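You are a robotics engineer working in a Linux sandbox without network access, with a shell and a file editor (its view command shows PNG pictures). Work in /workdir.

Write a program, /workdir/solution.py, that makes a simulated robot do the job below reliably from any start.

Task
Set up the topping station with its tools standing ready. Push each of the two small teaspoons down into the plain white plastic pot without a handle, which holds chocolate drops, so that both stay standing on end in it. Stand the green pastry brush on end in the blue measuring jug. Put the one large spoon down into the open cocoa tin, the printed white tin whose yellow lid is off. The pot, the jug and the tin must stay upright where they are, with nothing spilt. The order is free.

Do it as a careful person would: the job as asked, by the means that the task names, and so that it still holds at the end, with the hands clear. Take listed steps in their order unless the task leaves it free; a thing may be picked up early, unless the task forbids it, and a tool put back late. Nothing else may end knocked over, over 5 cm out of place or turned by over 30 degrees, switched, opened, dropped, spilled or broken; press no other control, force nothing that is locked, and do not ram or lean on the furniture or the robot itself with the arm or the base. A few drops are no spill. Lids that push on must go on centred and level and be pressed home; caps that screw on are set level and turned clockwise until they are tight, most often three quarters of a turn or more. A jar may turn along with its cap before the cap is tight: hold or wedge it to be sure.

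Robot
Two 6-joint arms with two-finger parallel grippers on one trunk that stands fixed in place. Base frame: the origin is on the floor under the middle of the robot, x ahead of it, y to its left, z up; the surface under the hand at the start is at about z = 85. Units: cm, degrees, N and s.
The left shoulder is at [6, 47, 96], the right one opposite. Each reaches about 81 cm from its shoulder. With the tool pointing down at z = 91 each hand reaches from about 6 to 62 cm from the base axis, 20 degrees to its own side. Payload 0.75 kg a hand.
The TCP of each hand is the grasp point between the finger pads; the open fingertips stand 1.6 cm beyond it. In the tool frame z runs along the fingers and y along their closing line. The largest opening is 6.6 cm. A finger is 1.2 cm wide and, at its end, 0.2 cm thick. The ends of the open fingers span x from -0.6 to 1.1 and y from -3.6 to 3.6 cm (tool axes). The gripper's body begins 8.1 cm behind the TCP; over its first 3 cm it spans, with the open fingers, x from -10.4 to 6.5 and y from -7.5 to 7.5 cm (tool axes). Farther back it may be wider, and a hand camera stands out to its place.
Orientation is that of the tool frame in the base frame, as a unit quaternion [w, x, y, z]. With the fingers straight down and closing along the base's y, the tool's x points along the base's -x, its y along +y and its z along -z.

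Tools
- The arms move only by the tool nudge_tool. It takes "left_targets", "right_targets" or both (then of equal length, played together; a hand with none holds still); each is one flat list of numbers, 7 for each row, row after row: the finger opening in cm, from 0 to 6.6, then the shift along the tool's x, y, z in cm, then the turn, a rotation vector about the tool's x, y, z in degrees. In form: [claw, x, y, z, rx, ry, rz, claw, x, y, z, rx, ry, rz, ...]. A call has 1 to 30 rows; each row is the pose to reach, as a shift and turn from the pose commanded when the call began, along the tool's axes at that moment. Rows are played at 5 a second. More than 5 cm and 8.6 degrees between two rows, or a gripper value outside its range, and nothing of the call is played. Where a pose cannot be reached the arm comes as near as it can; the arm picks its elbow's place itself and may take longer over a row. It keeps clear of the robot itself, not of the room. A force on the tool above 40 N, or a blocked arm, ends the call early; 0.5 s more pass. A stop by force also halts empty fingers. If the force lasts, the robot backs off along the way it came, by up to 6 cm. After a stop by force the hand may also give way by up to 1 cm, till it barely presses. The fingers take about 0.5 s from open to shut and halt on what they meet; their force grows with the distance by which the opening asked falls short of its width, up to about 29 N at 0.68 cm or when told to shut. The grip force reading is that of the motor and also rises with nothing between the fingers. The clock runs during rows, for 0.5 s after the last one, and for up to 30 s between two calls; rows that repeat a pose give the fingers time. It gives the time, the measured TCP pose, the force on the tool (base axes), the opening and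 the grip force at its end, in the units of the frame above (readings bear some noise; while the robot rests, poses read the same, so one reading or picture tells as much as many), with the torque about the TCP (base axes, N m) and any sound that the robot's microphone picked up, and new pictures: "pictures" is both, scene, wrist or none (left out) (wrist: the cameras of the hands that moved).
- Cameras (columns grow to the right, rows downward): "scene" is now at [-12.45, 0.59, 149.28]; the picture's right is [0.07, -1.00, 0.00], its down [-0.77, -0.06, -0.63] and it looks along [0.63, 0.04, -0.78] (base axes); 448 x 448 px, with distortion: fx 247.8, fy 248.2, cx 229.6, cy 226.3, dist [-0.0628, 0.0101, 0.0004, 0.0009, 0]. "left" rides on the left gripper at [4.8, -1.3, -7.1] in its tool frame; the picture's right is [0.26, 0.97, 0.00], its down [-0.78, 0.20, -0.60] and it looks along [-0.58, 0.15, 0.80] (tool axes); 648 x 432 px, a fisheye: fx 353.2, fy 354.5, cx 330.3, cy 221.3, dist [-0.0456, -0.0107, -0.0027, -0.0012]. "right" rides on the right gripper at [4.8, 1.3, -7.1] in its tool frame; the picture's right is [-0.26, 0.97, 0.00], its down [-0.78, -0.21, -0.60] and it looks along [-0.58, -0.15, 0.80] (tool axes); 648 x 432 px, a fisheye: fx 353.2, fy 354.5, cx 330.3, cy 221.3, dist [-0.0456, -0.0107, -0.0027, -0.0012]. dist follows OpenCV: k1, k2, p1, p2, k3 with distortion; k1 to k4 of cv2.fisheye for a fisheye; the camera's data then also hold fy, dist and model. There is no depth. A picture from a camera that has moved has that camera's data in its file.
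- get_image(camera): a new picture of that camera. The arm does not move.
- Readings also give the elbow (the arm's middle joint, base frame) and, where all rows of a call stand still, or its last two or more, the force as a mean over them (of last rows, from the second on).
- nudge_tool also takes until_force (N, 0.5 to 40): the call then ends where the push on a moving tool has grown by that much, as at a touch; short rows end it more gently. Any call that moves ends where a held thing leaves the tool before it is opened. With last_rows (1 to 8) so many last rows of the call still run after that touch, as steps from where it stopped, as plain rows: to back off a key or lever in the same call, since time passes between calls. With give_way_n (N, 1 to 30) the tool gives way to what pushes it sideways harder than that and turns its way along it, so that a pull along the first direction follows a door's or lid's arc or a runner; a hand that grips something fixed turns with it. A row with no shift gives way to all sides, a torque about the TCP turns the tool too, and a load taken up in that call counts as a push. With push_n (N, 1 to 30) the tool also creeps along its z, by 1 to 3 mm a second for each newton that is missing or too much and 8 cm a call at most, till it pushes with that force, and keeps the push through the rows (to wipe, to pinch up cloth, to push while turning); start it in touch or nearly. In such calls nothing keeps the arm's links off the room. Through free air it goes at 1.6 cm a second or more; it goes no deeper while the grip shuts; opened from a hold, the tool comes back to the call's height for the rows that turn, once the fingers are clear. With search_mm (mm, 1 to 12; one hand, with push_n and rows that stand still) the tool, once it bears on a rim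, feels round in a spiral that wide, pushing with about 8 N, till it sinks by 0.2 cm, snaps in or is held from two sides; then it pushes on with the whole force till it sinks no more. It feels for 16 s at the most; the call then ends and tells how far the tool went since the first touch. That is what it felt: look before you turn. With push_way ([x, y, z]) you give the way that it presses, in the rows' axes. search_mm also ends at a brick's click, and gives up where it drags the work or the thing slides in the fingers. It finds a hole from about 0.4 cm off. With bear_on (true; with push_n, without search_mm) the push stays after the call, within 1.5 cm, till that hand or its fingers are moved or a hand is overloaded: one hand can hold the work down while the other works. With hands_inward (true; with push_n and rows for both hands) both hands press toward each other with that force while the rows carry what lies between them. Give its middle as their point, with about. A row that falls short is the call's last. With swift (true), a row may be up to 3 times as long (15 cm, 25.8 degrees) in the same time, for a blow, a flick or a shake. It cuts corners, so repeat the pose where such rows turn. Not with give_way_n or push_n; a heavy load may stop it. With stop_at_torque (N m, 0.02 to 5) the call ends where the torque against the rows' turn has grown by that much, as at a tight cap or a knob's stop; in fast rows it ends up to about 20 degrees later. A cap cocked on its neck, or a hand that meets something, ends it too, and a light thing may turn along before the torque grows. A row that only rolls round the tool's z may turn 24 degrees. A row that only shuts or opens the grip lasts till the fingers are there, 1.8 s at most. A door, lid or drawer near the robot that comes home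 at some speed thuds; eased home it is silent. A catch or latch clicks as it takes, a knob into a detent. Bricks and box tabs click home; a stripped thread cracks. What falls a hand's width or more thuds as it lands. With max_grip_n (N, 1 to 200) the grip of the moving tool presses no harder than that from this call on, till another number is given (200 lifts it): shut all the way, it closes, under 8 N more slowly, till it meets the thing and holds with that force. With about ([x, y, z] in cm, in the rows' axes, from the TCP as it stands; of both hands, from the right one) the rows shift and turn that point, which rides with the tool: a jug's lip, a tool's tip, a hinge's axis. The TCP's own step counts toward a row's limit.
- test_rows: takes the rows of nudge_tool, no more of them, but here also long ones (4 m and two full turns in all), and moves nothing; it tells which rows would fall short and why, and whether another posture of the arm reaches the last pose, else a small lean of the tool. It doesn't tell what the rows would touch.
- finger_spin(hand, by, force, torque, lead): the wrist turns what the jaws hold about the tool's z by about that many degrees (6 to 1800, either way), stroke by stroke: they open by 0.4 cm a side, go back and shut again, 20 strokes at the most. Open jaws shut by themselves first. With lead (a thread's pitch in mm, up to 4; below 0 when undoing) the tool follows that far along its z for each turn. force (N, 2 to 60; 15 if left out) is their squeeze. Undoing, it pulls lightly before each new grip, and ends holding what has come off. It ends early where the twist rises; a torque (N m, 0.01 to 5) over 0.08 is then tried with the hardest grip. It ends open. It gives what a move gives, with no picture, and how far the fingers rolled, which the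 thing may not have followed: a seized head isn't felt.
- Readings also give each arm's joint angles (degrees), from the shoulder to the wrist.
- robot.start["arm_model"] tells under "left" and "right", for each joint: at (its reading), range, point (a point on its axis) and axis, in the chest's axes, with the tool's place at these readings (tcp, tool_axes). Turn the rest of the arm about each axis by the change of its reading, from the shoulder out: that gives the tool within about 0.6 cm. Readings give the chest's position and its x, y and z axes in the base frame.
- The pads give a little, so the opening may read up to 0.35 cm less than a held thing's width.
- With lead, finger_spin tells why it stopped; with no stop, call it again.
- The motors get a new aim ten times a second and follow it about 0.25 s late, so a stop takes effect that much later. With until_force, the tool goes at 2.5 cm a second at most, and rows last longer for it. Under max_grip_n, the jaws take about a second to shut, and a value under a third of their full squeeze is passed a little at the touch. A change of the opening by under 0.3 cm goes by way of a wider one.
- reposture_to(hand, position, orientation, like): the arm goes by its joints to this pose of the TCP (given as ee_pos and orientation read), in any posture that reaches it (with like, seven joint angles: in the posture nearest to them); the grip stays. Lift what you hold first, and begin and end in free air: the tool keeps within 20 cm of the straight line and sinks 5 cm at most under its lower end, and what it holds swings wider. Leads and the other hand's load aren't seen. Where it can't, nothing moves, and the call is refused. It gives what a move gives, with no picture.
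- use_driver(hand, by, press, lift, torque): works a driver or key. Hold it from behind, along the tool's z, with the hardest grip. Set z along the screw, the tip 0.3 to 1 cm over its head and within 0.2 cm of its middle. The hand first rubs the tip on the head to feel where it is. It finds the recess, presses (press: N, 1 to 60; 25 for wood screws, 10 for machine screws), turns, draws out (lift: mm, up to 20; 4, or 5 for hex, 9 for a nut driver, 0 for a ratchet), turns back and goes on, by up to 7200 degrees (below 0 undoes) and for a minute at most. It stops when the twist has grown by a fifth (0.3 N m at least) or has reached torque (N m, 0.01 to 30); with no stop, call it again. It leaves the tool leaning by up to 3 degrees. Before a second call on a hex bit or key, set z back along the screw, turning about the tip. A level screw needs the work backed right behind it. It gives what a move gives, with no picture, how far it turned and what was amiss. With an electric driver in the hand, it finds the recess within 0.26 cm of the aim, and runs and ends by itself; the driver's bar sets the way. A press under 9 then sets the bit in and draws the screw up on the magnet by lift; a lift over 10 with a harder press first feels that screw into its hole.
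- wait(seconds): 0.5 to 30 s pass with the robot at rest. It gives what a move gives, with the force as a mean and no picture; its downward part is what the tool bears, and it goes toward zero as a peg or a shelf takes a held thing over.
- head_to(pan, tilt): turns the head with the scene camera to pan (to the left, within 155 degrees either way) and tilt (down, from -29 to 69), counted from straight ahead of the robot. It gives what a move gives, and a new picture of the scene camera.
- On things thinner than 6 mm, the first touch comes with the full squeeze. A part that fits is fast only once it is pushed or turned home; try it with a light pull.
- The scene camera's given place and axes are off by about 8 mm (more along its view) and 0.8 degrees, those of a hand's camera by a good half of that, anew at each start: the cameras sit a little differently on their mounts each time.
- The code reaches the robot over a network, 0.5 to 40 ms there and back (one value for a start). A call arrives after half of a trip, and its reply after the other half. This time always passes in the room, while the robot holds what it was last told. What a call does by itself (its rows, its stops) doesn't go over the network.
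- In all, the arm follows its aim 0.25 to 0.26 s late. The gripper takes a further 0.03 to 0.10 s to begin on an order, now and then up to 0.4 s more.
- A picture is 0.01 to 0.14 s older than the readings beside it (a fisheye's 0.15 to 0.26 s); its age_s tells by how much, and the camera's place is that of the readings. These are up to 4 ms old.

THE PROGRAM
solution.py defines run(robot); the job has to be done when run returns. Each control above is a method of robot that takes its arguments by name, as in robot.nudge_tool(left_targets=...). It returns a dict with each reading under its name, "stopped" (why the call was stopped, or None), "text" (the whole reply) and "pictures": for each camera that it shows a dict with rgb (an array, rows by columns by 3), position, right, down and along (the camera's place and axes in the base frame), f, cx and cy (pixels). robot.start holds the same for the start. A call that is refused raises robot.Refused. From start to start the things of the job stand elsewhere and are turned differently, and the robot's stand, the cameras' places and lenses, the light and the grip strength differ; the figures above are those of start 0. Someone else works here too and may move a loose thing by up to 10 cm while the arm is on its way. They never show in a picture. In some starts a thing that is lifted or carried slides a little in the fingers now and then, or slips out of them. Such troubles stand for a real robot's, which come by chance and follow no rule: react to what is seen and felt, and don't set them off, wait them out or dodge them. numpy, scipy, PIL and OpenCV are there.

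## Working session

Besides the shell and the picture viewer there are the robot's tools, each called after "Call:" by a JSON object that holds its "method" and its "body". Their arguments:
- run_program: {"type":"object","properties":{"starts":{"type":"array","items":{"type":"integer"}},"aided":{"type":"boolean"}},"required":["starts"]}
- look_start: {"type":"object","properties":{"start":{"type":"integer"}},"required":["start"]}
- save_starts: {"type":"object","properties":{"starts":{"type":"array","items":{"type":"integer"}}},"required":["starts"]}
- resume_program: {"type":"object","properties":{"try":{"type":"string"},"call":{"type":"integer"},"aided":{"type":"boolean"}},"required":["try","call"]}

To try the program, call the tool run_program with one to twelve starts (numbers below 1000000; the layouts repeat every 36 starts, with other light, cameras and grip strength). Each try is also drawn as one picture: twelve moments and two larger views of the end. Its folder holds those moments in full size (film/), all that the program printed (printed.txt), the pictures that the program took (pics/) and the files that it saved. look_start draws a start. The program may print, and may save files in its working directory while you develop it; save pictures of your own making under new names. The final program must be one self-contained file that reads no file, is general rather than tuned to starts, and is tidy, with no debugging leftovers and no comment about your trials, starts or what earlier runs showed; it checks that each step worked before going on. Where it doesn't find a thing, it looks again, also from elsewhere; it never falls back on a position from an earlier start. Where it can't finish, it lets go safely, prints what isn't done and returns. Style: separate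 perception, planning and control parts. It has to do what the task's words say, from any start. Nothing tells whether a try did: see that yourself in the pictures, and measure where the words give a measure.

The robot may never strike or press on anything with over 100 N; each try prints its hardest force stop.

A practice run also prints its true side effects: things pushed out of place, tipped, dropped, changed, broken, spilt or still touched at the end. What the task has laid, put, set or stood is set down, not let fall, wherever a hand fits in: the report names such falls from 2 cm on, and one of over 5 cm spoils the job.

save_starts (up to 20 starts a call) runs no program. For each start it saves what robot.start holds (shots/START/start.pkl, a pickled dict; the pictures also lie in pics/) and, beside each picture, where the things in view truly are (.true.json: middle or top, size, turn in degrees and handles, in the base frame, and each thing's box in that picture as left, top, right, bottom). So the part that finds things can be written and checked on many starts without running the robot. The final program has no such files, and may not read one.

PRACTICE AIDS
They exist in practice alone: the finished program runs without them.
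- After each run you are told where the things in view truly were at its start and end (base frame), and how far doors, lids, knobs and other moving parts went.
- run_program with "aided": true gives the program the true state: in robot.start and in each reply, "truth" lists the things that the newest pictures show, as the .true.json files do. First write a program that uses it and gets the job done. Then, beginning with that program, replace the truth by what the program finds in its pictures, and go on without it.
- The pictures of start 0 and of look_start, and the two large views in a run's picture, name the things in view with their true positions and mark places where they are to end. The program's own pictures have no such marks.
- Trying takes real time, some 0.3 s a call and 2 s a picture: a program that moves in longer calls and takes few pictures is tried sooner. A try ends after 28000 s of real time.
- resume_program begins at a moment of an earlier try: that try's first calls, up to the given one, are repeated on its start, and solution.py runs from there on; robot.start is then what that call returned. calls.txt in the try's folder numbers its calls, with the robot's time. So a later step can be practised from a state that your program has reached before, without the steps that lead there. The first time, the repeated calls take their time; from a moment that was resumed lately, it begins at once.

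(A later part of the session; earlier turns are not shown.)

View /workdir/dev/sheet0.png

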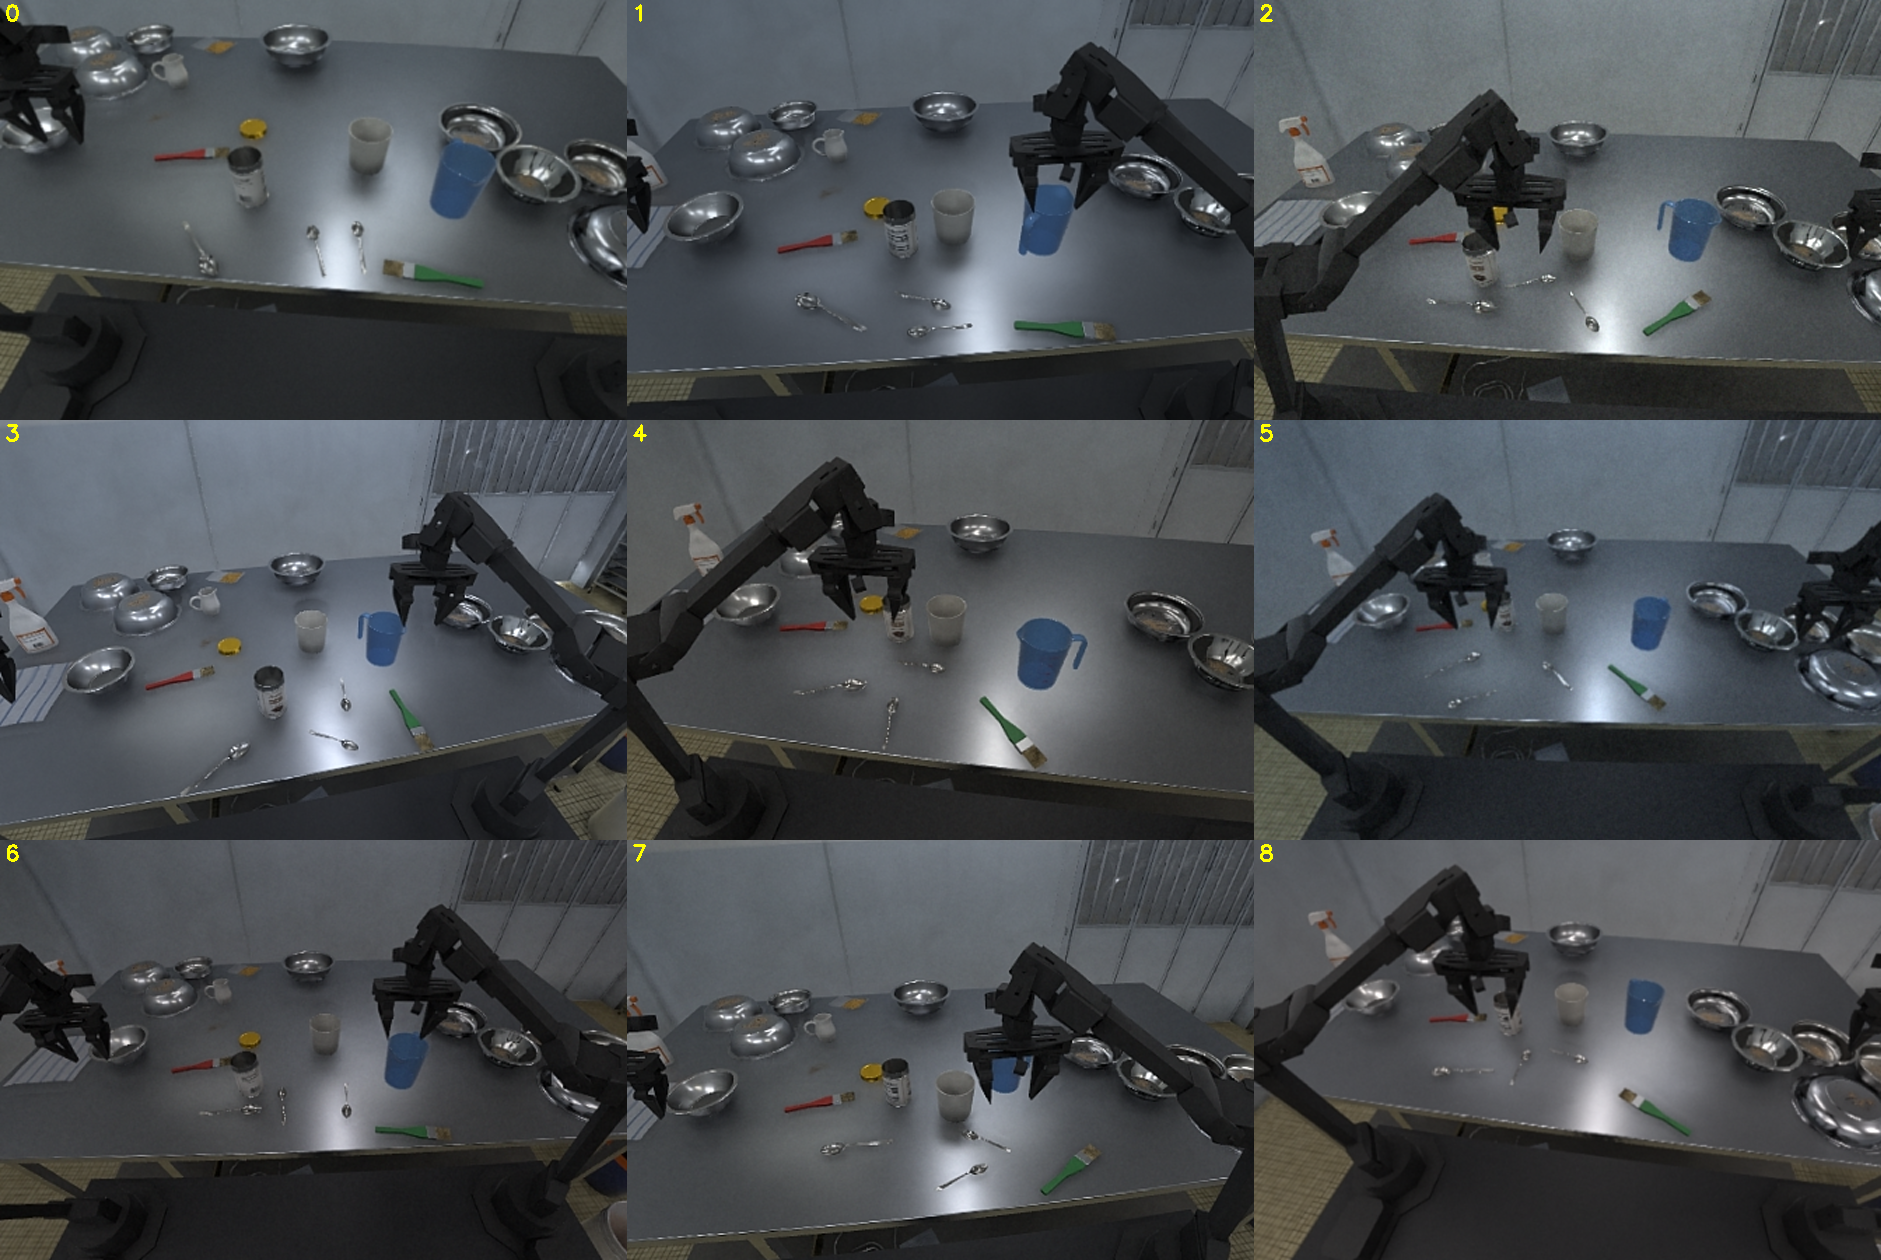

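View /workdir/dev/sheet2.png

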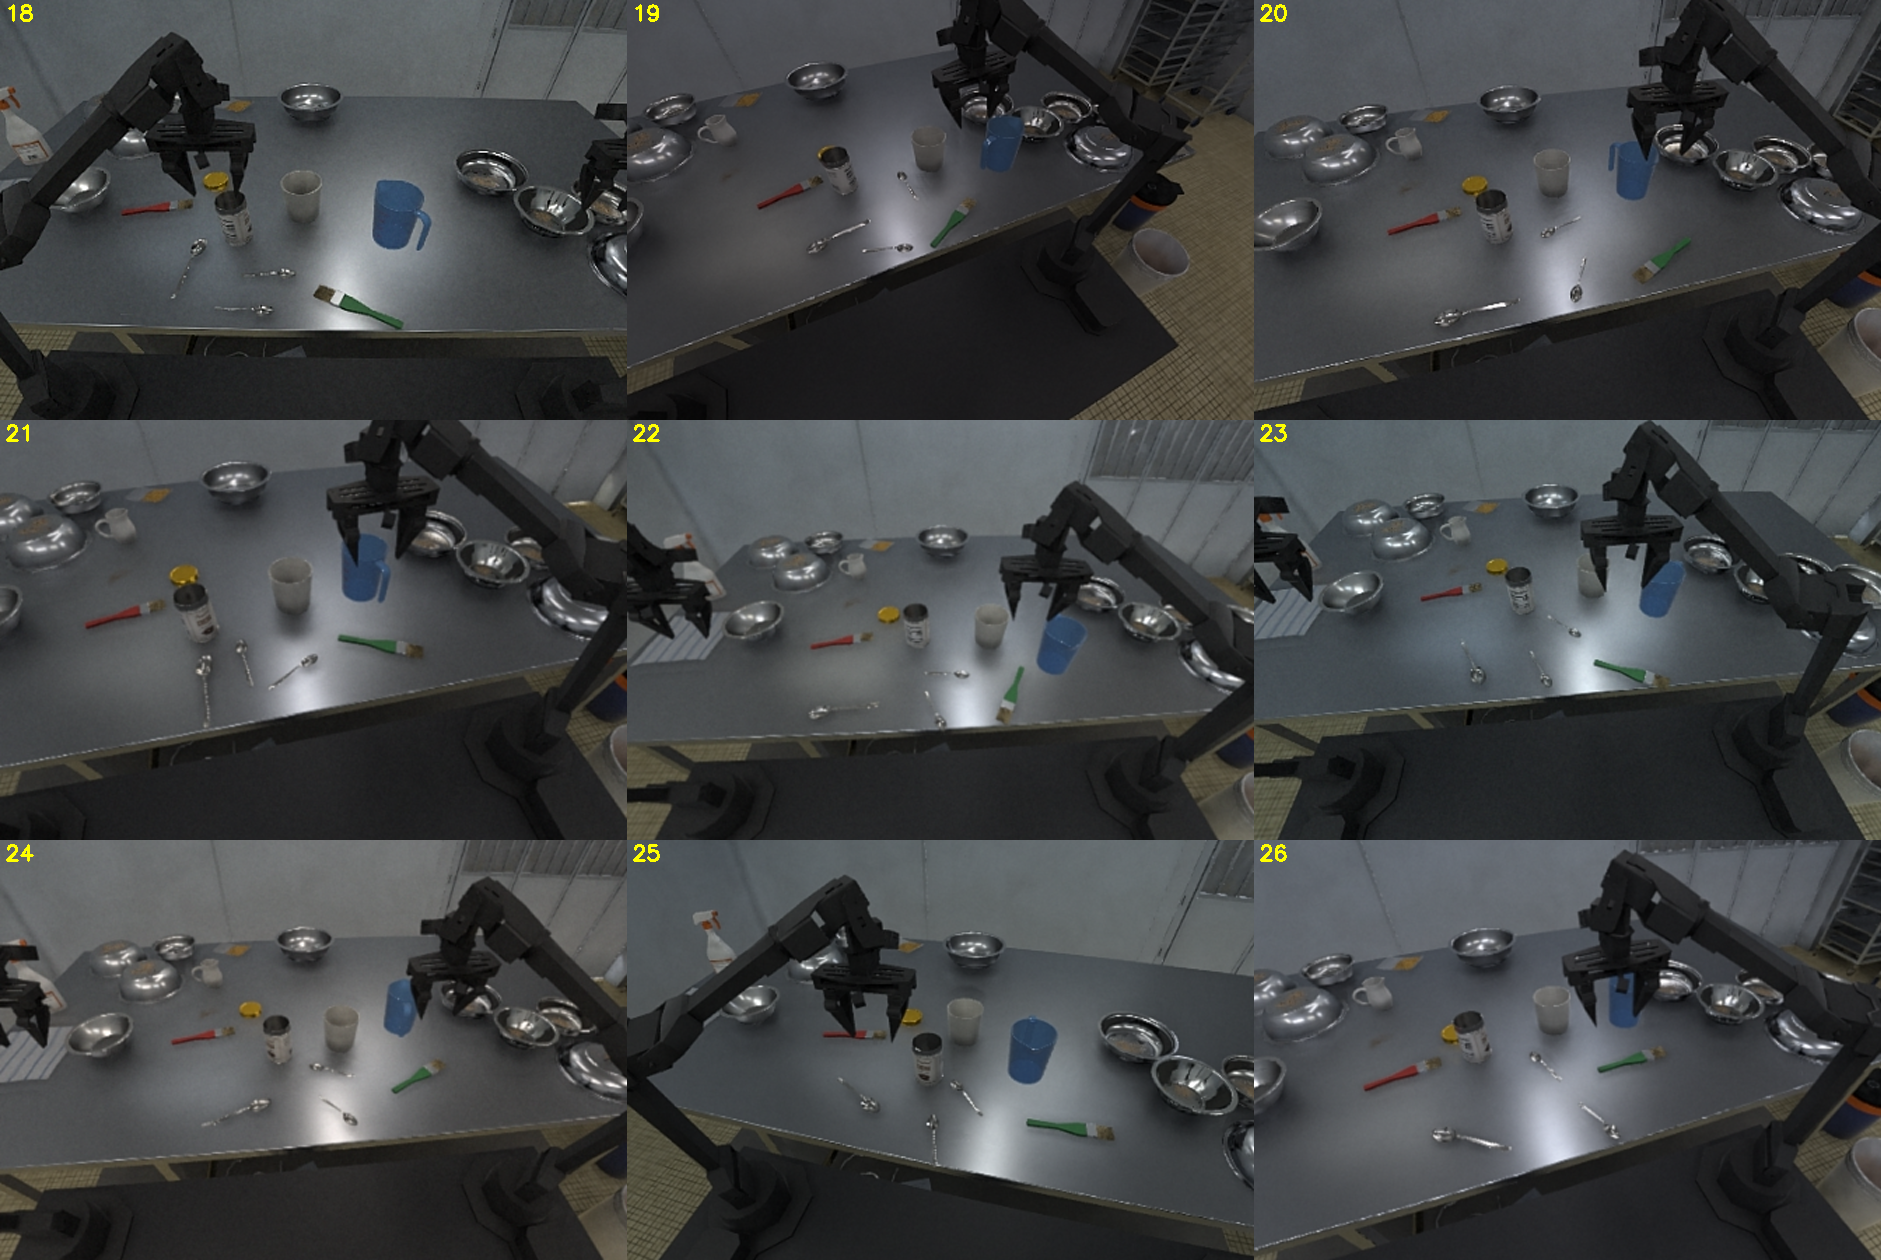

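```bash
cd /workdir; python3 - <<'E'
import json,pickle,numpy as np
from collections import defaultdict
D=defaultdict(list)
for s in range(36):
    T={}
    for c in ['scene','left','right']:
        for t in json.load(open(f'shots/{s}/pics/000_{c}.true.json'))['things']:
            T[(t['name'],tuple(t['centre']))]=t
    row=f'{s:2d} '
    for k in sorted(T):
        t=T[k]; D[t['name']].append(t['centre']+t['size']+t['foot_top_z'])
        if 'steel' in t['name']: continue
        row+=f"{t['name'][:4]}({t['centre'][0]:.0f},{t['centre'][1]:.0f}"+(f",{t['yaw']:.0f}" if t['name'][:4] not in('choc','coco') else '')+") "
    print(row)
for k,v in D.items():
    v=np.array(v); print(k,len(v),v.min(0),v.max(0))
E
```

```text
 0 choc(63,-5) coco(48,23) meas(51,-26,5) past(28,-19,82) past(62,44,-78) spoo(31,32,-141) teas(32,5,17) teas(34,-4,9) 
 1 choc(59,-6) coco(55,7) meas(52,-28,134) past(27,-27,-100) spoo(35,23,60) teas(29,-1,96) teas(37,3,-115) 
 2 choc(61,4) coco(50,28) meas(64,-27,52) past(40,-22,-54) spoo(39,32,-97) teas(39,1,-150) teas(48,15,-78) 
 3 choc(71,-16) coco(45,-0) meas(61,-37,34) past(34,-36,-175) spoo(28,15,-58) teas(31,-14,-127) teas(46,-21,172) 
 4 choc(63,12) coco(62,26) meas(50,-15,-83) past(33,-6,-140) spoo(39,39,-76) teas(31,21,4) teas(50,17,-101) 
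 5 choc(68,11) coco(69,29) meas(62,-23,-38) past(40,-16,-137) spoo(47,42,-60) teas(34,32,117) teas(44,8,42) 
 6 choc(66,-4) coco(46,21) meas(50,-28,-35) past(28,-26,-97) past(57,40,-78) spoo(37,26,-90) teas(38,10,6) teas(40,-9,174) 
 7 choc(55,-10) coco(62,7) meas(66,-29,-68) past(31,-36,-60) spoo(44,17,97) teas(32,-9,-71) teas(42,-17,60) 
 8 choc(68,14) coco(60,35) meas(69,-9,25) past(31,-14,58) spoo(38,43,103) teas(42,26,-9) teas(49,13,-111) 
 9 choc(61,4) coco(64,20) meas(69,-17,-173) past(44,-17,3) spoo(38,32,-125) teas(34,-7,2) teas(39,10,11) 
10 choc(62,-1) coco(57,14) meas(62,-22,-139) past(34,-25,150) spoo(36,23,141) teas(27,4,99) teas(42,-7,-168) 
11 choc(59,12) coco(59,30) meas(55,-8,-51) past(31,2,173) spoo(41,43,-15) teas(29,24,133) teas(43,12,0) 
12 choc(58,-2) coco(61,16) meas(67,-23,106) past(37,-29,85) spoo(44,21,-178) teas(40,5,-10) teas(44,-8,-111) 
13 choc(58,-19) coco(60,-5) meas(70,-37,29) past(38,-46,-75) spoo(45,7,52) teas(32,-6,89) teas(42,-19,121) 
14 choc(54,4) coco(57,16) meas(59,-24,126) past(30,-12,-93) spoo(47,27,100) teas(36,20,93) teas(44,7,-78) 
15 choc(63,-6) coco(62,17) meas(65,-31,-125) past(32,-20,79) spoo(42,33,45) teas(36,4,129) teas(48,3,-116) 
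16 choc(58,4) coco(52,20) meas(72,-20,-43) past(38,-27,123) spoo(35,27,88) teas(33,-9,1) teas(41,-1,-157) 
17 choc(69,-16) coco(55,5) meas(49,-46,-36) past(29,-35,75) spoo(36,18,49) teas(39,-3,96) teas(50,-12,45) 
18 choc(61,7) coco(52,24) meas(50,-18,-142) past(29,-7,64) spoo(40,35,-9) teas(28,18,-94) teas(38,14,-90) 
19 choc(57,-30) coco(58,-0) meas(47,-51,111) past(30,-26,-59) spoo(38,5,104) teas(29,-6,-112) teas(49,-19,5) 
20 choc(68,-16) coco(52,3) meas(62,-39,28) past(32,-38,115) spoo(28,10,95) teas(31,-15,154) teas(50,-14,113) 
21 choc(57,-9) coco(51,15) meas(57,-29,-162) past(37,-28,-116) spoo(33,14,0) teas(34,-6,-63) teas(39,5,6) 
22 choc(56,-20) coco(57,4) meas(45,-39,-5) past(33,-24,151) past(58,30,-78) spoo(30,24,99) teas(29,-1,-160) teas(41,-5,-100) 
23 choc(64,-14) coco(58,10) meas(54,-35,-52) past(28,-20,-116) spoo(36,24,-154) teas(32,5,-158) teas(47,-3,-138) 
24 choc(60,-15) coco(56,4) meas(65,-37,167) past(42,-37,-62) spoo(34,16,-73) teas(33,-11,-142) teas(47,-11,70) 
25 choc(69,15) coco(50,22) meas(59,-5,3) past(40,-17,-87) spoo(38,39,-120) teas(29,15,16) teas(44,10,46) 
26 choc(70,-23) coco(64,2) meas(67,-46,-22) past(47,-39,-86) spoo(34,7,60) teas(31,-23,-159) teas(52,-15,23) 
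27 choc(58,5) coco(64,18) meas(57,-28,-12) past(49,-9,0) spoo(47,38,150) teas(31,13,-11) teas(40,-1,-9) 
28 choc(68,8) coco(49,24) meas(62,-16,-2) past(32,-17,135) spoo(32,24,-157) teas(28,1,97) teas(42,6,88) 
29 choc(64,-9) coco(68,7) meas(65,-28,82) past(35,-34,-68) spoo(48,22,-148) teas(34,-14,40) teas(46,-15,93) 
30 choc(64,-3) coco(63,12) meas(70,-31,156) past(45,-24,-132) spoo(44,18,-13) teas(48,-3,83) teas(49,9,176) 
31 choc(59,-12) coco(47,16) meas(55,-31,-4) past(27,-33,112) spoo(41,2,-4) teas(32,-9,57) teas(46,-15,93) 
32 choc(62,-9) coco(52,6) meas(61,-32,-168) past(33,-39,1) spoo(40,21,13) teas(29,0,108) teas(43,-11,41) 
33 choc(68,-18) coco(56,2) meas(54,-39,53) past(34,-41,72) spoo(36,12,22) teas(30,-16,-5) teas(32,-4,-172) 
34 choc(66,8) coco(70,27) meas(66,-12,-86) past(30,-11,-154) spoo(48,34,-125) teas(26,8,97) teas(50,9,-69) 
35 choc(54,2) coco(50,23) meas(61,-20,139) past(28,-28,-60) spoo(32,22,-23) teas(36,12,14) teas(37,1,34) 
chocolate drop pot 36 [ 54.4 -29.7  90.5  11.   10.7  11.   85.   96. ] [71.1 15.4 90.5 11.  10.7 11.  85.  96. ]
cocoa tin 36 [45.1 -5.4 91.3  7.8  7.8 12.6 85.  97.6] [69.6 34.7 91.3  7.8  7.8 12.6 85.  97.6]
measuring jug 36 [ 45.3 -50.6  92.2  17.3  12.   14.5  85.   99.5] [71.6 -4.8 92.2 17.3 12.  14.5 85.  99.5]
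pastry brush 39 [ 27.  -45.6  85.5  21.    3.8   1.1  84.9  86.1] [62.  43.7 85.5 21.   3.8  1.1 84.9 86.1]
shallow steel basin 4 [ 39.4 -76.7  87.7  26.5  26.5   5.4  85.   90.4] [ 39.4 -66.7  87.7  26.5  26.5   5.4  85.   90.4]
spoon 36 [28.4  2.5 85.9 18.9  3.9  1.8 85.  86.8] [48.  43.  85.9 18.9  3.9  1.8 85.  86.8]
tapered steel bowl 9 [ 57.1 -63.   88.   20.8  20.8   6.1  85.   91.1] [ 57.1 -48.   88.   20.8  20.8   6.1  85.   91.1]
teaspoon 72 [ 25.8 -22.6  85.7  14.    2.9   1.4  85.   86.4] [52.1 31.6 85.7 14.   2.9  1.4 85.  86.4]
```

```bash
cd /workdir; cat > dev/base.py <<'E'
import numpy as np, cv2, pickle
from scipy.spatial.transform import Rotation as Rot

def unit(v):
    v=np.asarray(v,float); return v/np.linalg.norm(v,axis=-1,keepdims=True)
def Rz(a):
    c,s=np.cos(np.radians(a)),np.sin(np.radians(a)); return np.array([[c,-s,0],[s,c,0],[0,0,1.]])
def Ry(a):
    c,s=np.cos(np.radians(a)),np.sin(np.radians(a)); return np.array([[c,0,s],[0,1,0],[-s,0,c]])
def Rx(a):
    c,s=np.cos(np.radians(a)),np.sin(np.radians(a)); return np.array([[1,0,0],[0,c,-s],[0,s,c]])
def q2R(q): return Rot.from_quat([q[1],q[2],q[3],q[0]]).as_matrix()
def R2q(R):
    x,y,z,w=Rot.from_matrix(R).as_quat(); return [w,x,y,z]
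def rv(R): return Rot.from_matrix(R).as_rotvec(degrees=True)
def vr(v): return Rot.from_rotvec(v,degrees=True).as_matrix()

class Cam:
    def __init__(s,p):
        s.rgb=p.get('rgb'); s.p=np.array(p['position'],float)
        s.R=Rot.from_matrix(np.array([p['right'],p['down'],p['along']],float).T).as_matrix()
        s.f=np.array([p['f'],p.get('fy',p['f'])]); s.c=np.array([p['cx'],p['cy']]); s.k=np.array(p['dist'],float); s.fish=p['model']=='fisheye'
    def project(s,P):
        X=(np.asarray(P,float)-s.p)@s.R; k=s.k
        if s.fish:
            r=np.hypot(X[...,0],X[...,1])+1e-9; t=np.arctan2(r,X[...,2]); t=np.minimum(t,1.3); t2=t*t
            d=t*(1+t2*(k[0]+t2*(k[1]+t2*(k[2]+t2*k[3]))))
            return X[...,:2]*(d/r)[...,None]*s.f+s.c
        z=np.maximum(X[...,2],1e-3); x,y=X[...,0]/z,X[...,1]/z; r2=np.minimum(x*x+y*y,4); g=1+r2*(k[0]+r2*(k[1]+r2*k[4]))
        return np.stack([x*g+2*k[2]*x*y+k[3]*(r2+2*x*x),y*g+k[2]*(r2+2*y*y)+2*k[3]*x*y],-1)*s.f+s.c
    def rays(s,uv):
        m=(np.asarray(uv,float)-s.c)/s.f; k=s.k
        if s.fish:
            d=np.linalg.norm(m,axis=-1)+1e-9; t=d.copy()
            for _ in range(12):
                t2=t*t; t=np.minimum(d/(1+t2*(k[0]+t2*(k[1]+t2*(k[2]+t2*k[3])))),1.3)
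            X=np.concatenate([m*(np.sin(t)/d)[...,None],np.cos(t)[...,None]],-1)
        else:
            x,y=m[...,0].copy(),m[...,1].copy()
            for _ in range(12):
                r2=x*x+y*y; g=1+r2*(k[0]+r2*(k[1]+r2*k[4]))
                x,y=(m[...,0]-2*k[2]*x*y-k[3]*(r2+2*x*x))/g,(m[...,1]-k[2]*(r2+2*y*y)-2*k[3]*x*y)/g
            X=unit(np.stack([x,y,np.ones_like(x)],-1))
        return X@s.R.T
    def on_plane(s,uv,z):
        d=s.rays(uv); return s.p+d*((z-s.p[2])/d[...,2])[...,None]

SH={'left':np.array([6,47,96.]),'right':np.array([6,-47,96.])}
L1,L2,L3,OFF=30.59,30.0,20.0,11.31
LO=np.array([-175,-104,2,-175,-105,-175.]); HI=np.array([175,70,178,175,126,175.])
def signs(h): return np.array([-1,1,1,-1,1,-1.]) if h=='left' else np.ones(6)
def fk(h,q):
    A=Rz(q[0]); e=SH[h]+A@Ry(q[1]+OFF)[:,2]*L1; F=A@Ry(q[1]+q[2]); w=e+F[:,2]*L2
    R=F@Rz(q[3])@Ry(q[4])@Rz(q[5]); return w+R[:,2]*L3,R
def ik(h,p,R,flip=False):
    w=p-R[:,2]*L3-SH[h]; r=np.hypot(w[0],w[1]); d=np.linalg.norm(w)
    c=(d*d-L1*L1-L2*L2)/(2*L1*L2)
    if abs(c)>1: return None
    b=np.arccos(c); a=np.arctan2(r,w[2])-np.arctan2(L2*np.sin(b),L1+L2*np.cos(b))
    q1=np.degrees(np.arctan2(w[1],w[0])); q2=np.degrees(a)-OFF; q3=np.degrees(b)+OFF
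    M=(Rz(q1)@Ry(q2+q3)).T@R; s=-1 if flip else 1
    q5=s*np.degrees(np.arccos(np.clip(M[2,2],-1,1))); q4=np.degrees(np.arctan2(s*M[1,2],s*M[0,2])); q6=np.degrees(np.arctan2(s*M[2,1],-s*M[2,0]))
    q=np.array([q1,q2,q3,q4,q5,q6])
    return q if (q>=LO).all() and (q<=HI).all() else None
def joints(r,h): return np.delete(np.array(r[h+'_joint angles']),2)*signs(h)
def pose(r,h): return np.array(r[h+'_ee_pos']),q2R(r[h+'_orientation'])
def toolR(az,tilt=0):
    "tool -x points to azimuth az, fingers lean by tilt towards it"
    return Rz(az)@Ry(180-tilt)

class Dev:
    def __init__(s,robot):
        s.robot=robot; s.r=robot.start; s.log=[('start',robot.start)]; s.claw={'left':6.6,'right':6.6}
    def rec(s,tag,r):
        s.r=r; s.log.append((tag,r)); return r
    def save(s): pickle.dump(s.log,open('log.pkl','wb'))
    def rows(s,h,poses,tag='',**kw):
        p0,R0=pose(s.r,h)
        for i in range(0,len(poses),30):
            rows=[]
            for p,R in poses[i:i+30]: rows+=[s.claw[h],*(R0.T@(p-p0)),*rv(R0.T@R)]
            k=dict(kw)
            if i+30<len(poses): k.pop('pictures',None)
            s.rec(tag,s.robot.nudge_tool(**{h+'_targets':[float(x) for x in rows]},**k)); p0,R0=p,R
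            if s.r['stopped']: print('stopped',s.r['stopped']); break
        return s.r
    def line(s,h,p,R,step=3,**kw):
        p0,R0=pose(s.r,h); p=np.array(p,float); v=rv(R0.T@R)
        n=int(max(np.linalg.norm(p-p0)/step,np.linalg.norm(v)/6))+1
        return s.rows(h,[(p0+(p-p0)*t,R0@vr(v*t)) for t in np.linspace(0,1,n+1)[1:]],**kw)
    def joint(s,h,q,**kw):
        q0=joints(s.r,h); n=2
        while True:
            P=[fk(h,q0+(q-q0)*t) for t in np.linspace(0,1,n+1)]
            if all(np.linalg.norm(a[0]-b[0])<3.5 and np.linalg.norm(rv(a[1].T@b[1]))<7 for a,b in zip(P,P[1:])): break
            n+=1
        return s.rows(h,P[1:],**kw)
    def grip(s,h,c,n=4,**kw):
        s.claw[h]=c; return s.rows(h,[pose(s.r,h)]*n,**kw)
    def show(s,h,tag=''):
        r=s.r; print(tag,h,'t',r['clock'],r[h+'_ee_pos'],'q',joints(r,h),'F',r[h+'_force'],'open',r[h+'_opening'],r[h+'_grasp_force'],r['stopped'])
    def pic(s,c,tag=''):
        r=s.robot.get_image(camera=c); s.log.append((tag,r)); return r
E
cat > dev/e1.py <<'E'
def run(robot):
    d=Dev(robot); T=robot.start['truth']; print(type(T), T if isinstance(T,dict) else T[:2])
    try:
        def look(h,c,z,az,tag,tilt=0,back=3):
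            R=toolR(az,tilt); p=np.array([c[0],c[1],z])-Rz(az)[:,0]*back
            q=ik(h,p,R); print(tag,p,q)
            if q is None: return
            d.joint(h,q,pictures='wrist',tag=tag); d.show(h,tag); print('   err',pose(d.r,h)[0]-p,rv(R.T@pose(d.r,h)[1]))
        look('left',(30.7,32),105,-30,'spoon hi')
        look('left',(30.7,32),95,-141,'spoon lo')
        look('left',(30.7,32),110,-30,'up')
        look('left',(47.9,23.3),110,-30,'tin',back=8)
        look('left',(32,5),105,-50,'teas hi',back=6)
        look('left',(32.2,5.4),93,17,'teas lo')
        look('left',(32.2,5.4),110,17,'up')
        look('left',(30,30),115,-30,'home')
        look('right',(27.7,-19.3),105,50,'brush hi',back=6)
        look('right',(27.7,-19.3),95,82,'brush lo')
        look('right',(27.7,-19.3),115,50,'up')
        look('right',(50.7,-26),112,25,'jug',back=8)
        look('right',(63,-5.4),110,36,'pot',tilt=20,back=6)
        d.grip('right',0.8,pictures='both',tag='closed')
        print(d.r['text'])
        r=robot.head_to(pan=0,tilt=45); d.rec('head',r); print(r.keys()); print(r['text'])
        r=d.pic('left'); print(r.keys()); print(r['text'])
    finally: d.save()
E
cat dev/base.py dev/e1.py > solution.py; python3 - <<'E'
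import sys; sys.path.insert(0,'dev')
from base import *
for s in range(4):
    st=pickle.load(open(f'shots/{s}/start.pkl','rb'))
    for h in SH:
        p,R=fk(h,joints(st,h)); P,RR=pose(st,h); print((p-P).round(2),rv(R.T@RR).round(2),(ik(h,P,RR)-joints(st,h)).round(2))
        c=Cam(st['pictures'][h]); print('   cam in tool',(RR.T@(c.p-P)).round(2),(RR.T@c.R)[:,2].round(3),c.f,c.c,c.k)
E
```

```text
[ 0.01  0.   -0.03] [-0.   -0.16 -0.1 ] [-0.01 -0.1   0.03  0.   -0.09 -0.1 ]
   cam in tool [ 4.82 -1.14 -7.1 ] [-0.576  0.154  0.803] [353.2 354.5] [330.3 221.3] [-0.0456 -0.0107 -0.0027 -0.0012]
[0.04 0.   0.01] [-0.04  0.06  0.05] [-0.04 -0.04  0.06  0.04  0.04  0.02]
   cam in tool [ 4.81  1.22 -7.09] [-0.578 -0.153  0.802] [353.2 354.5] [330.3 221.3] [-0.0456 -0.0107 -0.0027 -0.0012]
[ 0.05 -0.01 -0.04] [-0.09 -0.06 -0.04] [-0.04 -0.09 -0.01  0.1   0.05 -0.04]
   cam in tool [ 4.81 -1.36 -7.09] [-0.577  0.152  0.802] [353.2 354.5] [330.3 221.3] [-0.0456 -0.0107 -0.0027 -0.0012]
[ 0.01  0.06 -0.07] [-0.07 -0.11  0.1 ] [-0.03 -0.14  0.03 -0.04 -0.02  0.05]
   cam in tool [ 4.79  1.29 -7.09] [-0.577 -0.153  0.802] [353.2 354.5] [330.3 221.3] [-0.0456 -0.0107 -0.0027 -0.0012]
[-0.   -0.06 -0.04] [ 0.03 -0.01 -0.1 ] [ 0.05 -0.12  0.1  -0.01 -0.02 -0.06]
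   cam in tool [ 4.69 -1.22 -7.12] [-0.577  0.154  0.802] [353.2 354.5] [330.3 221.3] [-0.0456 -0.0107 -0.0027 -0.0012]
[ 0.04 -0.02  0.04] [ 0.02  0.04 -0.05] [ 0.05 -0.06  0.14 -0.02 -0.03 -0.  ]
   cam in tool [ 4.85  1.24 -7.1 ] [-0.577 -0.152  0.803] [353.2 354.5] [330.3 221.3] [-0.0456 -0.0107 -0.0027 -0.0012]
[ 0.02 -0.01 -0.01] [ 0.02 -0.06 -0.02] [ 0.04 -0.06  0.04 -0.02 -0.03  0.02]
   cam in tool [ 4.65 -1.27 -7.11] [-0.577  0.153  0.802] [353.2 354.5] [330.3 221.3] [-0.0456 -0.0107 -0.0027 -0.0012]
[ 0.    0.02 -0.05] [-0.1  -0.2   0.05] [-0.02 -0.13  0.04 -0.02 -0.13  0.02]
   cam in tool [ 4.89  1.3  -7.11] [-0.577 -0.154  0.802] [353.2 354.5] [330.3 221.3] [-0.0456 -0.0107 -0.0027 -0.0012]
```

Call:
{"method": "run_program", "body": {"starts": [0], "aided": true}}

```text
start 0: the program ran to its end; ended at 30 s after 15 calls; force stops 0; side effects: none; picture: runs/004_start0/film.png
truly, at the start (base frame, cm): teaspoon middle [33.9, -4.0, 85.7], turned 9.0 degrees; chocolate drop pot middle [63.0, -5.4, 90.5], turned 132.0 degrees; teaspoon middle [32.2, 5.4, 85.7], turned 17.0 degrees; pastry brush middle [27.7, -19.3, 85.5], turned 82.0 degrees; measuring jug middle [50.7, -26.1, 92.2], turned 5.0 degrees; spoon middle [30.7, 32.0, 85.9], turned -141.0 degrees; cocoa tin middle [47.9, 23.3, 91.3], turned 141.0 degrees; shallow steel basin middle [39.4, -66.7, 87.7], turned -90.0 degrees; tapered steel bowl middle [57.1, -48.0, 88.0], turned -90.0 degrees; pastry brush middle [62.0, 43.7, 85.5], turned -78.0 degrees
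truly, at the end (base frame, cm): teaspoon middle [33.9, -4.0, 85.7], turned 9.0 degrees; chocolate drop pot middle [63.0, -5.4, 90.5], turned 132.0 degrees; teaspoon middle [32.2, 5.4, 85.7], turned 17.0 degrees; pastry brush middle [27.7, -19.3, 85.5], turned 82.0 degrees; measuring jug middle [50.7, -26.1, 92.2], turned 5.0 degrees; spoon middle [30.7, 32.0, 85.9], turned -141.0 degrees; cocoa tin middle [47.9, 23.3, 91.3], turned 141.0 degrees; tapered steel bowl middle [57.1, -48.0, 88.0], turned -90.0 degrees; large deep steel bowl middle [76.7, -37.4, 87.8], turned -90.0 degrees
 err [ 0.32836283  0.19813333 -1.45      ] [-0.20026277  2.05723817 -0.46322791]
jug [ 43.4495377  -29.38094609 112.        ] [ 2.51957901e+01  1.27992361e+01  6.15793043e+01 -2.48969701e-17
  1.05621460e+02  1.95790059e-01]
jug right t 27.0 [42.91, -29.42, 113.05] q [ 25.1  11.7  61.1   0.9 106.4   0.3] F [-14.2, -6.6, -8.9] open 6.61 0.1 None
   err [-0.5395377  -0.03905391  1.05      ] [-0.85836082 -0.89477984  0.04185476]
pot [ 58.14589803  -8.92671151 110.        ] None
clock: 28.7
left_ee_pos: [27.33, 31.33, 114.81]
left_orientation: [-0.008, 0.254, 0.967, 0.001]
left_force: [7.4, -4.6, 4.9]
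left_mean force: [5.99, -5.37, 4.93]
left_torque: [0.14, 0.2, 0.04]
left_opening: 6.61
left_grasp_force: 0.0
left_joint angles: [36.1, -15.0, 0.0, 89.0, 0.3, 107.0, 6.7]
left_elbow: [4.4, 48.19, 126.5]
right_ee_pos: [43.16, -29.47, 113.06]
right_orientation: [0.009, -0.215, 0.977, 0.01]
right_force: [-6.6, -1.0, -1.7]
right_mean force: [-9.4, -3.52, -4.3]
right_torque: [-0.24, 0.33, -0.04]
right_opening: 0.81
right_grasp_force: 0.2
right_joint angles: [24.8, 12.0, 0.0, 60.8, 0.9, 106.2, 0.3]
right_elbow: [16.91, -41.91, 124.12]
right joints allow a turn about the tool's z of: [170.0, -170.0]
chest position: [0.02, -0.0, 96.01]
chest axes: [[1.0, 0.0, 0.0], [0.0, 1.0, 0.0], [0.0, 0.0, 1.0]]
head pan, tilt: [4.1, 50.9]
dict_keys(['stopped', 'text', 'clock', 'left_ee_pos', 'left_orientation', 'left_force', 'left_torque', 'left_opening', 'left_grasp_force', 'left_joint angles', 'left_elbow', 'right_ee_pos', 'right_orientation', 'right_force', 'right_torque', 'right_opening', 'right_grasp_force', 'right_joint angles', 'right_elbow', 'chest position', 'chest axes', 'head pan, tilt', 'truth', 'pictures'])
clock: 29.8
left_ee_pos: [27.33, 31.33, 114.81]
left_orientation: [-0.008, 0.254, 0.967, 0.001]
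left_force: [4.7, -4.8, 4.9]
left_torque: [0.09, 0.19, 0.02]
left_opening: 6.61
left_grasp_force: 0.0
left_joint angles: [36.1, -15.0, 0.0, 89.0, 0.3, 107.0, 6.7]
left_elbow: [4.4, 48.19, 126.5]
right_ee_pos: [43.17, -29.47, 113.06]
right_orientation: [0.009, -0.215, 0.977, 0.01]
right_force: [-5.7, -2.2, -2.1]
right_torque: [-0.23, 0.28, -0.1]
right_opening: 0.81
right_grasp_force: 0.1
right_joint angles: [24.8, 12.0, 0.0, 60.8, 0.9, 106.1, 0.3]
right_elbow: [16.91, -41.91, 124.12]
chest position: [0.02, -0.0, 96.01]
chest axes: [[1.0, 0.0, 0.0], [0.0, 1.0, 0.0], [0.0, 0.0, 1.0]]
head pan, tilt: [0.1, 45.0]
dict_keys(['stopped', 'text', 'taken', 'truth', 'pictures'])
taken
```

```bash
cd /workdir/runs/004_start0; ls . pics film; head -c 5000 printed.txt; cat calls.txt | cut -c1-200
```

```text
.:
calls.txt
film
film.png
log.pkl
pics
printed.txt
solution.py

film:
00_0s.png
01_6s.png
02_6s.png
03_11s.png
04_17s.png
05_17s.png
06_23s.png
07_23s.png
08_29s.png
09_30s.png
10_30s.png
11_30s.png

pics:
000_left.json
000_left.png
000_right.json
000_right.png
000_scene.json
000_scene.png
001_left.json
001_left.png
002_left.json
002_left.png
004_left.json
004_left.png
005_left.json
005_left.png
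007_left.json
007_left.png
008_left.json
008_left.png
009_left.json
009_left.png
011_left.json
011_left.png
012_right.json
012_right.png
013_right.json
013_right.png
015_right.json
015_right.png
016_right.json
016_right.png
017_right.json
017_right.png
017_scene.json
017_scene.png
018_scene.json
018_scene.png
019_left.json
019_left.png
<class 'list'> [{'name': 'teaspoon', 'centre': [33.9, -4.0, 85.7], 'size': [14.0, 2.9, 1.4], 'yaw': 9.0, 'tilt': 0, 'foot_top_z': [85.0, 86.4], 'handles': [[32.0, -4.3, 85.7]]}, {'name': 'chocolate drop pot', 'centre': [63.0, -5.4, 90.5], 'size': [11.0, 10.7, 11.0], 'yaw': 132.0, 'tilt': 0, 'foot_top_z': [85.0, 96.0]}]
spoon hi [ 28.10192379  33.5        105.        ] [-3.14168590e+01 -1.89602239e+01  1.11477704e+02  1.73665112e-16
  8.74825200e+01 -1.41685902e+00]
spoon hi left t 1.8 [28.21, 33.75, 105.5] q [-31.1 -19.2 110.8   0.3  88.1  -1.1] F [3.3, -0.6, 7.3] open 6.61 0.0 None
   err [0.10807621 0.25       0.5       ] [-0.33996526 -0.38338285  0.01782723]
spoon lo [33.03143788 33.88796117 95.        ] [-2.58764592e+01 -6.93093097e+00  1.19472687e+02 -6.87839630e-15
  6.74582441e+01  1.15123541e+02]
spoon lo left t 5.5 [32.95, 33.59, 95.03] q [-26.5  -6.8 119.3   0.2  67.4 114.3] F [1.3, -2.2, 7.2] open 6.61 0.2 None
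   err [-0.08143788 -0.29796117  0.03      ] [-0.07651854  0.2160817  -0.15345093]
up [ 28.10192379  33.5        110.        ] [-3.14168590e+01 -1.85923441e+01  1.01591050e+02  1.74800923e-16
  9.70012938e+01 -1.41685902e+00]
up left t 9.3 [28.35, 33.49, 108.76] q [-3.110e+01 -1.690e+01  1.025e+02 -1.000e-01  9.660e+01 -5.000e-01] F [0.9, 0.3, -9.8] open 6.61 0.2 None
   err [ 0.24807621 -0.01       -1.24      ] [-0.01957606  2.13999353  0.49008369]
tin [ 40.97179677  27.3        110.        ] [-2.93930423e+01  8.98919863e+00  7.08160663e+01 -7.55218366e-17
  1.00194735e+02  6.06957686e-01]
tin left t 10.8 [40.55, 27.55, 110.83] q [-29.2   7.4  71.4  -0.3  99.9   0.6] F [-15.6, 7.5, -12.0] open 6.61 0.1 None
   err [-0.42179677  0.25        0.83      ] [ 0.36757174 -1.28494212 -0.09286628]
teas hi [ 28.14327434   9.59626666 105.        ] [-5.93741676e+01  1.48929267e+01  7.21386715e+01  1.14442514e-15
  9.29684019e+01 -9.37416760e+00]
teas hi left t 12.8 [28.59, 9.75, 105.42] q [-59.   15.1  71.2   0.5  93.6  -9.2] F [0.0, 1.4, 4.2] open 6.61 0.0 None
   err [0.44672566 0.15373334 0.42      ] [-0.50551642 -0.27026204 -0.30558614]
teas lo [29.33108573  4.52288489 93.        ] [-6.12216590e+01  2.76624934e+01  7.54033797e+01  7.05152830e-15
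  7.69341269e+01 -7.82216590e+01]
teas lo left t 15.3 [29.42, 4.28, 93.11] q [-61.3  28.2  74.5  -0.   77.3 -78. ] F [2.7, -4.4, 6.1] open 6.61 0.0 None
   err [ 0.08891427 -0.24288489  0.11      ] [ 0.13032632 -0.09643641  0.31826606]
up [ 29.33108573   4.52288489 110.        ] [-6.12216590e+01  3.14624946e+01  3.59036389e+01  7.44214199e-15
  1.12633866e+02 -7.82216590e+01]
up left t 17.1 [29.2, 4.39, 109.43] q [-61.4  31.3  37.5  -0.  111.6 -78.2] F [-13.5, 24.4, -16.9] open 6.61 0.1 None
   err [-0.13108573 -0.13288489 -0.57      ] [-0.22672939 -0.03388493  0.20485458]
home [ 27.40192379  31.5        115.        ] [-3.59133323e+01 -1.57073216e+01  8.92479791e+01  7.53778475e-16
  1.06459342e+02 -5.91333227e+00]
home left t 19.4 [27.43, 31.1, 114.92] q [-36.3 -14.6  88.4  -0.3 107.2  -6.9] F [8.5, -8.7, 11.0] open 6.61 0.1 None
   err [ 0.02807621 -0.4        -0.08      ] [ 0.15622659  1.02575718 -0.45453966]
brush hi [ 23.84327434 -23.89626666 105.        ] [ 5.23206854e+01 -1.27457840e+01  1.05765515e+02 -2.84519365e-16
  8.69802685e+01  2.32068543e+00]
brush hi right t 21.9 [23.94, -24.24, 105.11] q [ 52.1 -13.2 106.   -0.5  87.    2.1] F [1.3, -0.1, 6.1] open 6.61 0.0 None
   err [ 0.09672566 -0.34373334  0.11      ] [ 0.5053348  -0.27016494 -0.05455713]
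brush lo [ 27.2824807  -22.27080421  95.        ] [ 4.92840013e+01 -2.28242842e+00  1.14226581e+02  4.08858154e-15
  6.80558475e+01 -3.27159987e+01]
brush lo right t 23.5 [27.29, -22.04, 95.23] q [ 49.7  -2.  113.5  -0.4  68.6 -31.7] F [-0.5, 0.4, 5.3] open 6.61 0.1 None
   err [0.0075193  0.23080421 0.23      ] [0.25952023 0.2255975  0.43686429]
up [ 25.77163717 -21.59813333 115.        ] [ 5.21044615e+01 -4.83376652e+00  7.81648946e+01 -2.68966647e-16
  1.06668872e+02  2.10446148e+00]
up right t 25.2 [26.1, -21.4, 113.55] q [ 51.7  -3.5  79.5   0.3 105.9   1.2] F [1.8, 1.9, -6.0] open 6.61 0.0 None
   err [ 0.32836283  0.19813333 -1.45      ] [-0.20026277  2.05723817 -0.46322791]
jug [ 43.4495377  -29.38094609 112.        ] [ 2.51957901e+01  1.27992361e+01  6.15793043e+01 -2.48969701e-17
  1.05621460e+02  1.95790059e-01]
jug right t 27.0 [42.91, -29.42, 113.05] q [ 25.1  11.7  61.1   0.9 106.4   0.3] F [-14.2, -6.6, -8.9] open 6.61 0.1 None
   err [-0.5395377  -0.03905391  1.05      ] [-0.85836082 -0.89477984  0.04185476]
pot [ 58.14589803  -8.92671151 110.        ] None
clock: 28.7
left_ee_pos: [27.33, 31.33, 114.81]
left_orientation: [-0.008, 0.254, 0.967, 0.001]
left_force: [7.4, -4.6, 4.9]
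left_mean force: [5.99, -5.37, 4.93]
left_torque: [0.14, 0.2, 0.04]
left_opening: 6.61
left_grasp_force: 0.0
left_joint angles: [36.1, -15.0, 0.0, 89.0, 0.3, 107.0, 6.7]
left_elbow: [4.4, 48.19, 126.5]
right_ee_pos: [43.16, -29.47, 113.06]
right_orientation: [0.009, -0.215, 0.977, 0.01]
right_force: [-6.6, 1 1.8 s nudge_tool
2 5.5 s nudge_tool
3 9.3 s nudge_tool
4 10.8 s nudge_tool
5 12.8 s nudge_tool
6 15.3 s nudge_tool
7 17.1 s nudge_tool
8 19.4 s nudge_tool
9 21.9 s nudge_tool
10 23.5 s nudge_tool
11 25.2 s nudge_tool
12 27.0 s nudge_tool
13 28.7 s nudge_tool
14 29.8 s head_to
15 29.9 s get_image
```

```bash
cd /workdir; cat > dev/mont.py <<'E'
import sys,cv2,numpy as np
def mont(ims,cols,out,scale=1.0,labels=None):
    h=max(i.shape[0] for i in ims); w=max(i.shape[1] for i in ims)
    rows=(len(ims)+cols-1)//cols; M=np.zeros((rows*h,cols*w,3),np.uint8)
    for k,i in enumerate(ims):
        i=np.ascontiguousarray(i)
        if i.ndim==2: i=cv2.cvtColor(i,cv2.COLOR_GRAY2BGR)
        if labels: i=i.copy(); cv2.putText(i,str(labels[k]),(4,16),0,0.5,(0,255,255),1)
        M[k//cols*h:k//cols*h+i.shape[0],k%cols*w:k%cols*w+i.shape[1]]=i
    if scale!=1: M=cv2.resize(M,None,fx=scale,fy=scale,interpolation=cv2.INTER_AREA if scale<1 else cv2.INTER_CUBIC)
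    cv2.imwrite(out,M)
if __name__=='__main__':
    mont([cv2.imread(f) for f in sys.argv[4:]],int(sys.argv[1]),sys.argv[3],float(sys.argv[2]),[f.split('/')[-1] for f in sys.argv[4:]])
E
python3 dev/mont.py 3 1 dev/m.png $(ls runs/004_start0/pics/*_{left,right}.png | sort | sed -n '3,14p')
```

```text
(no output)
```

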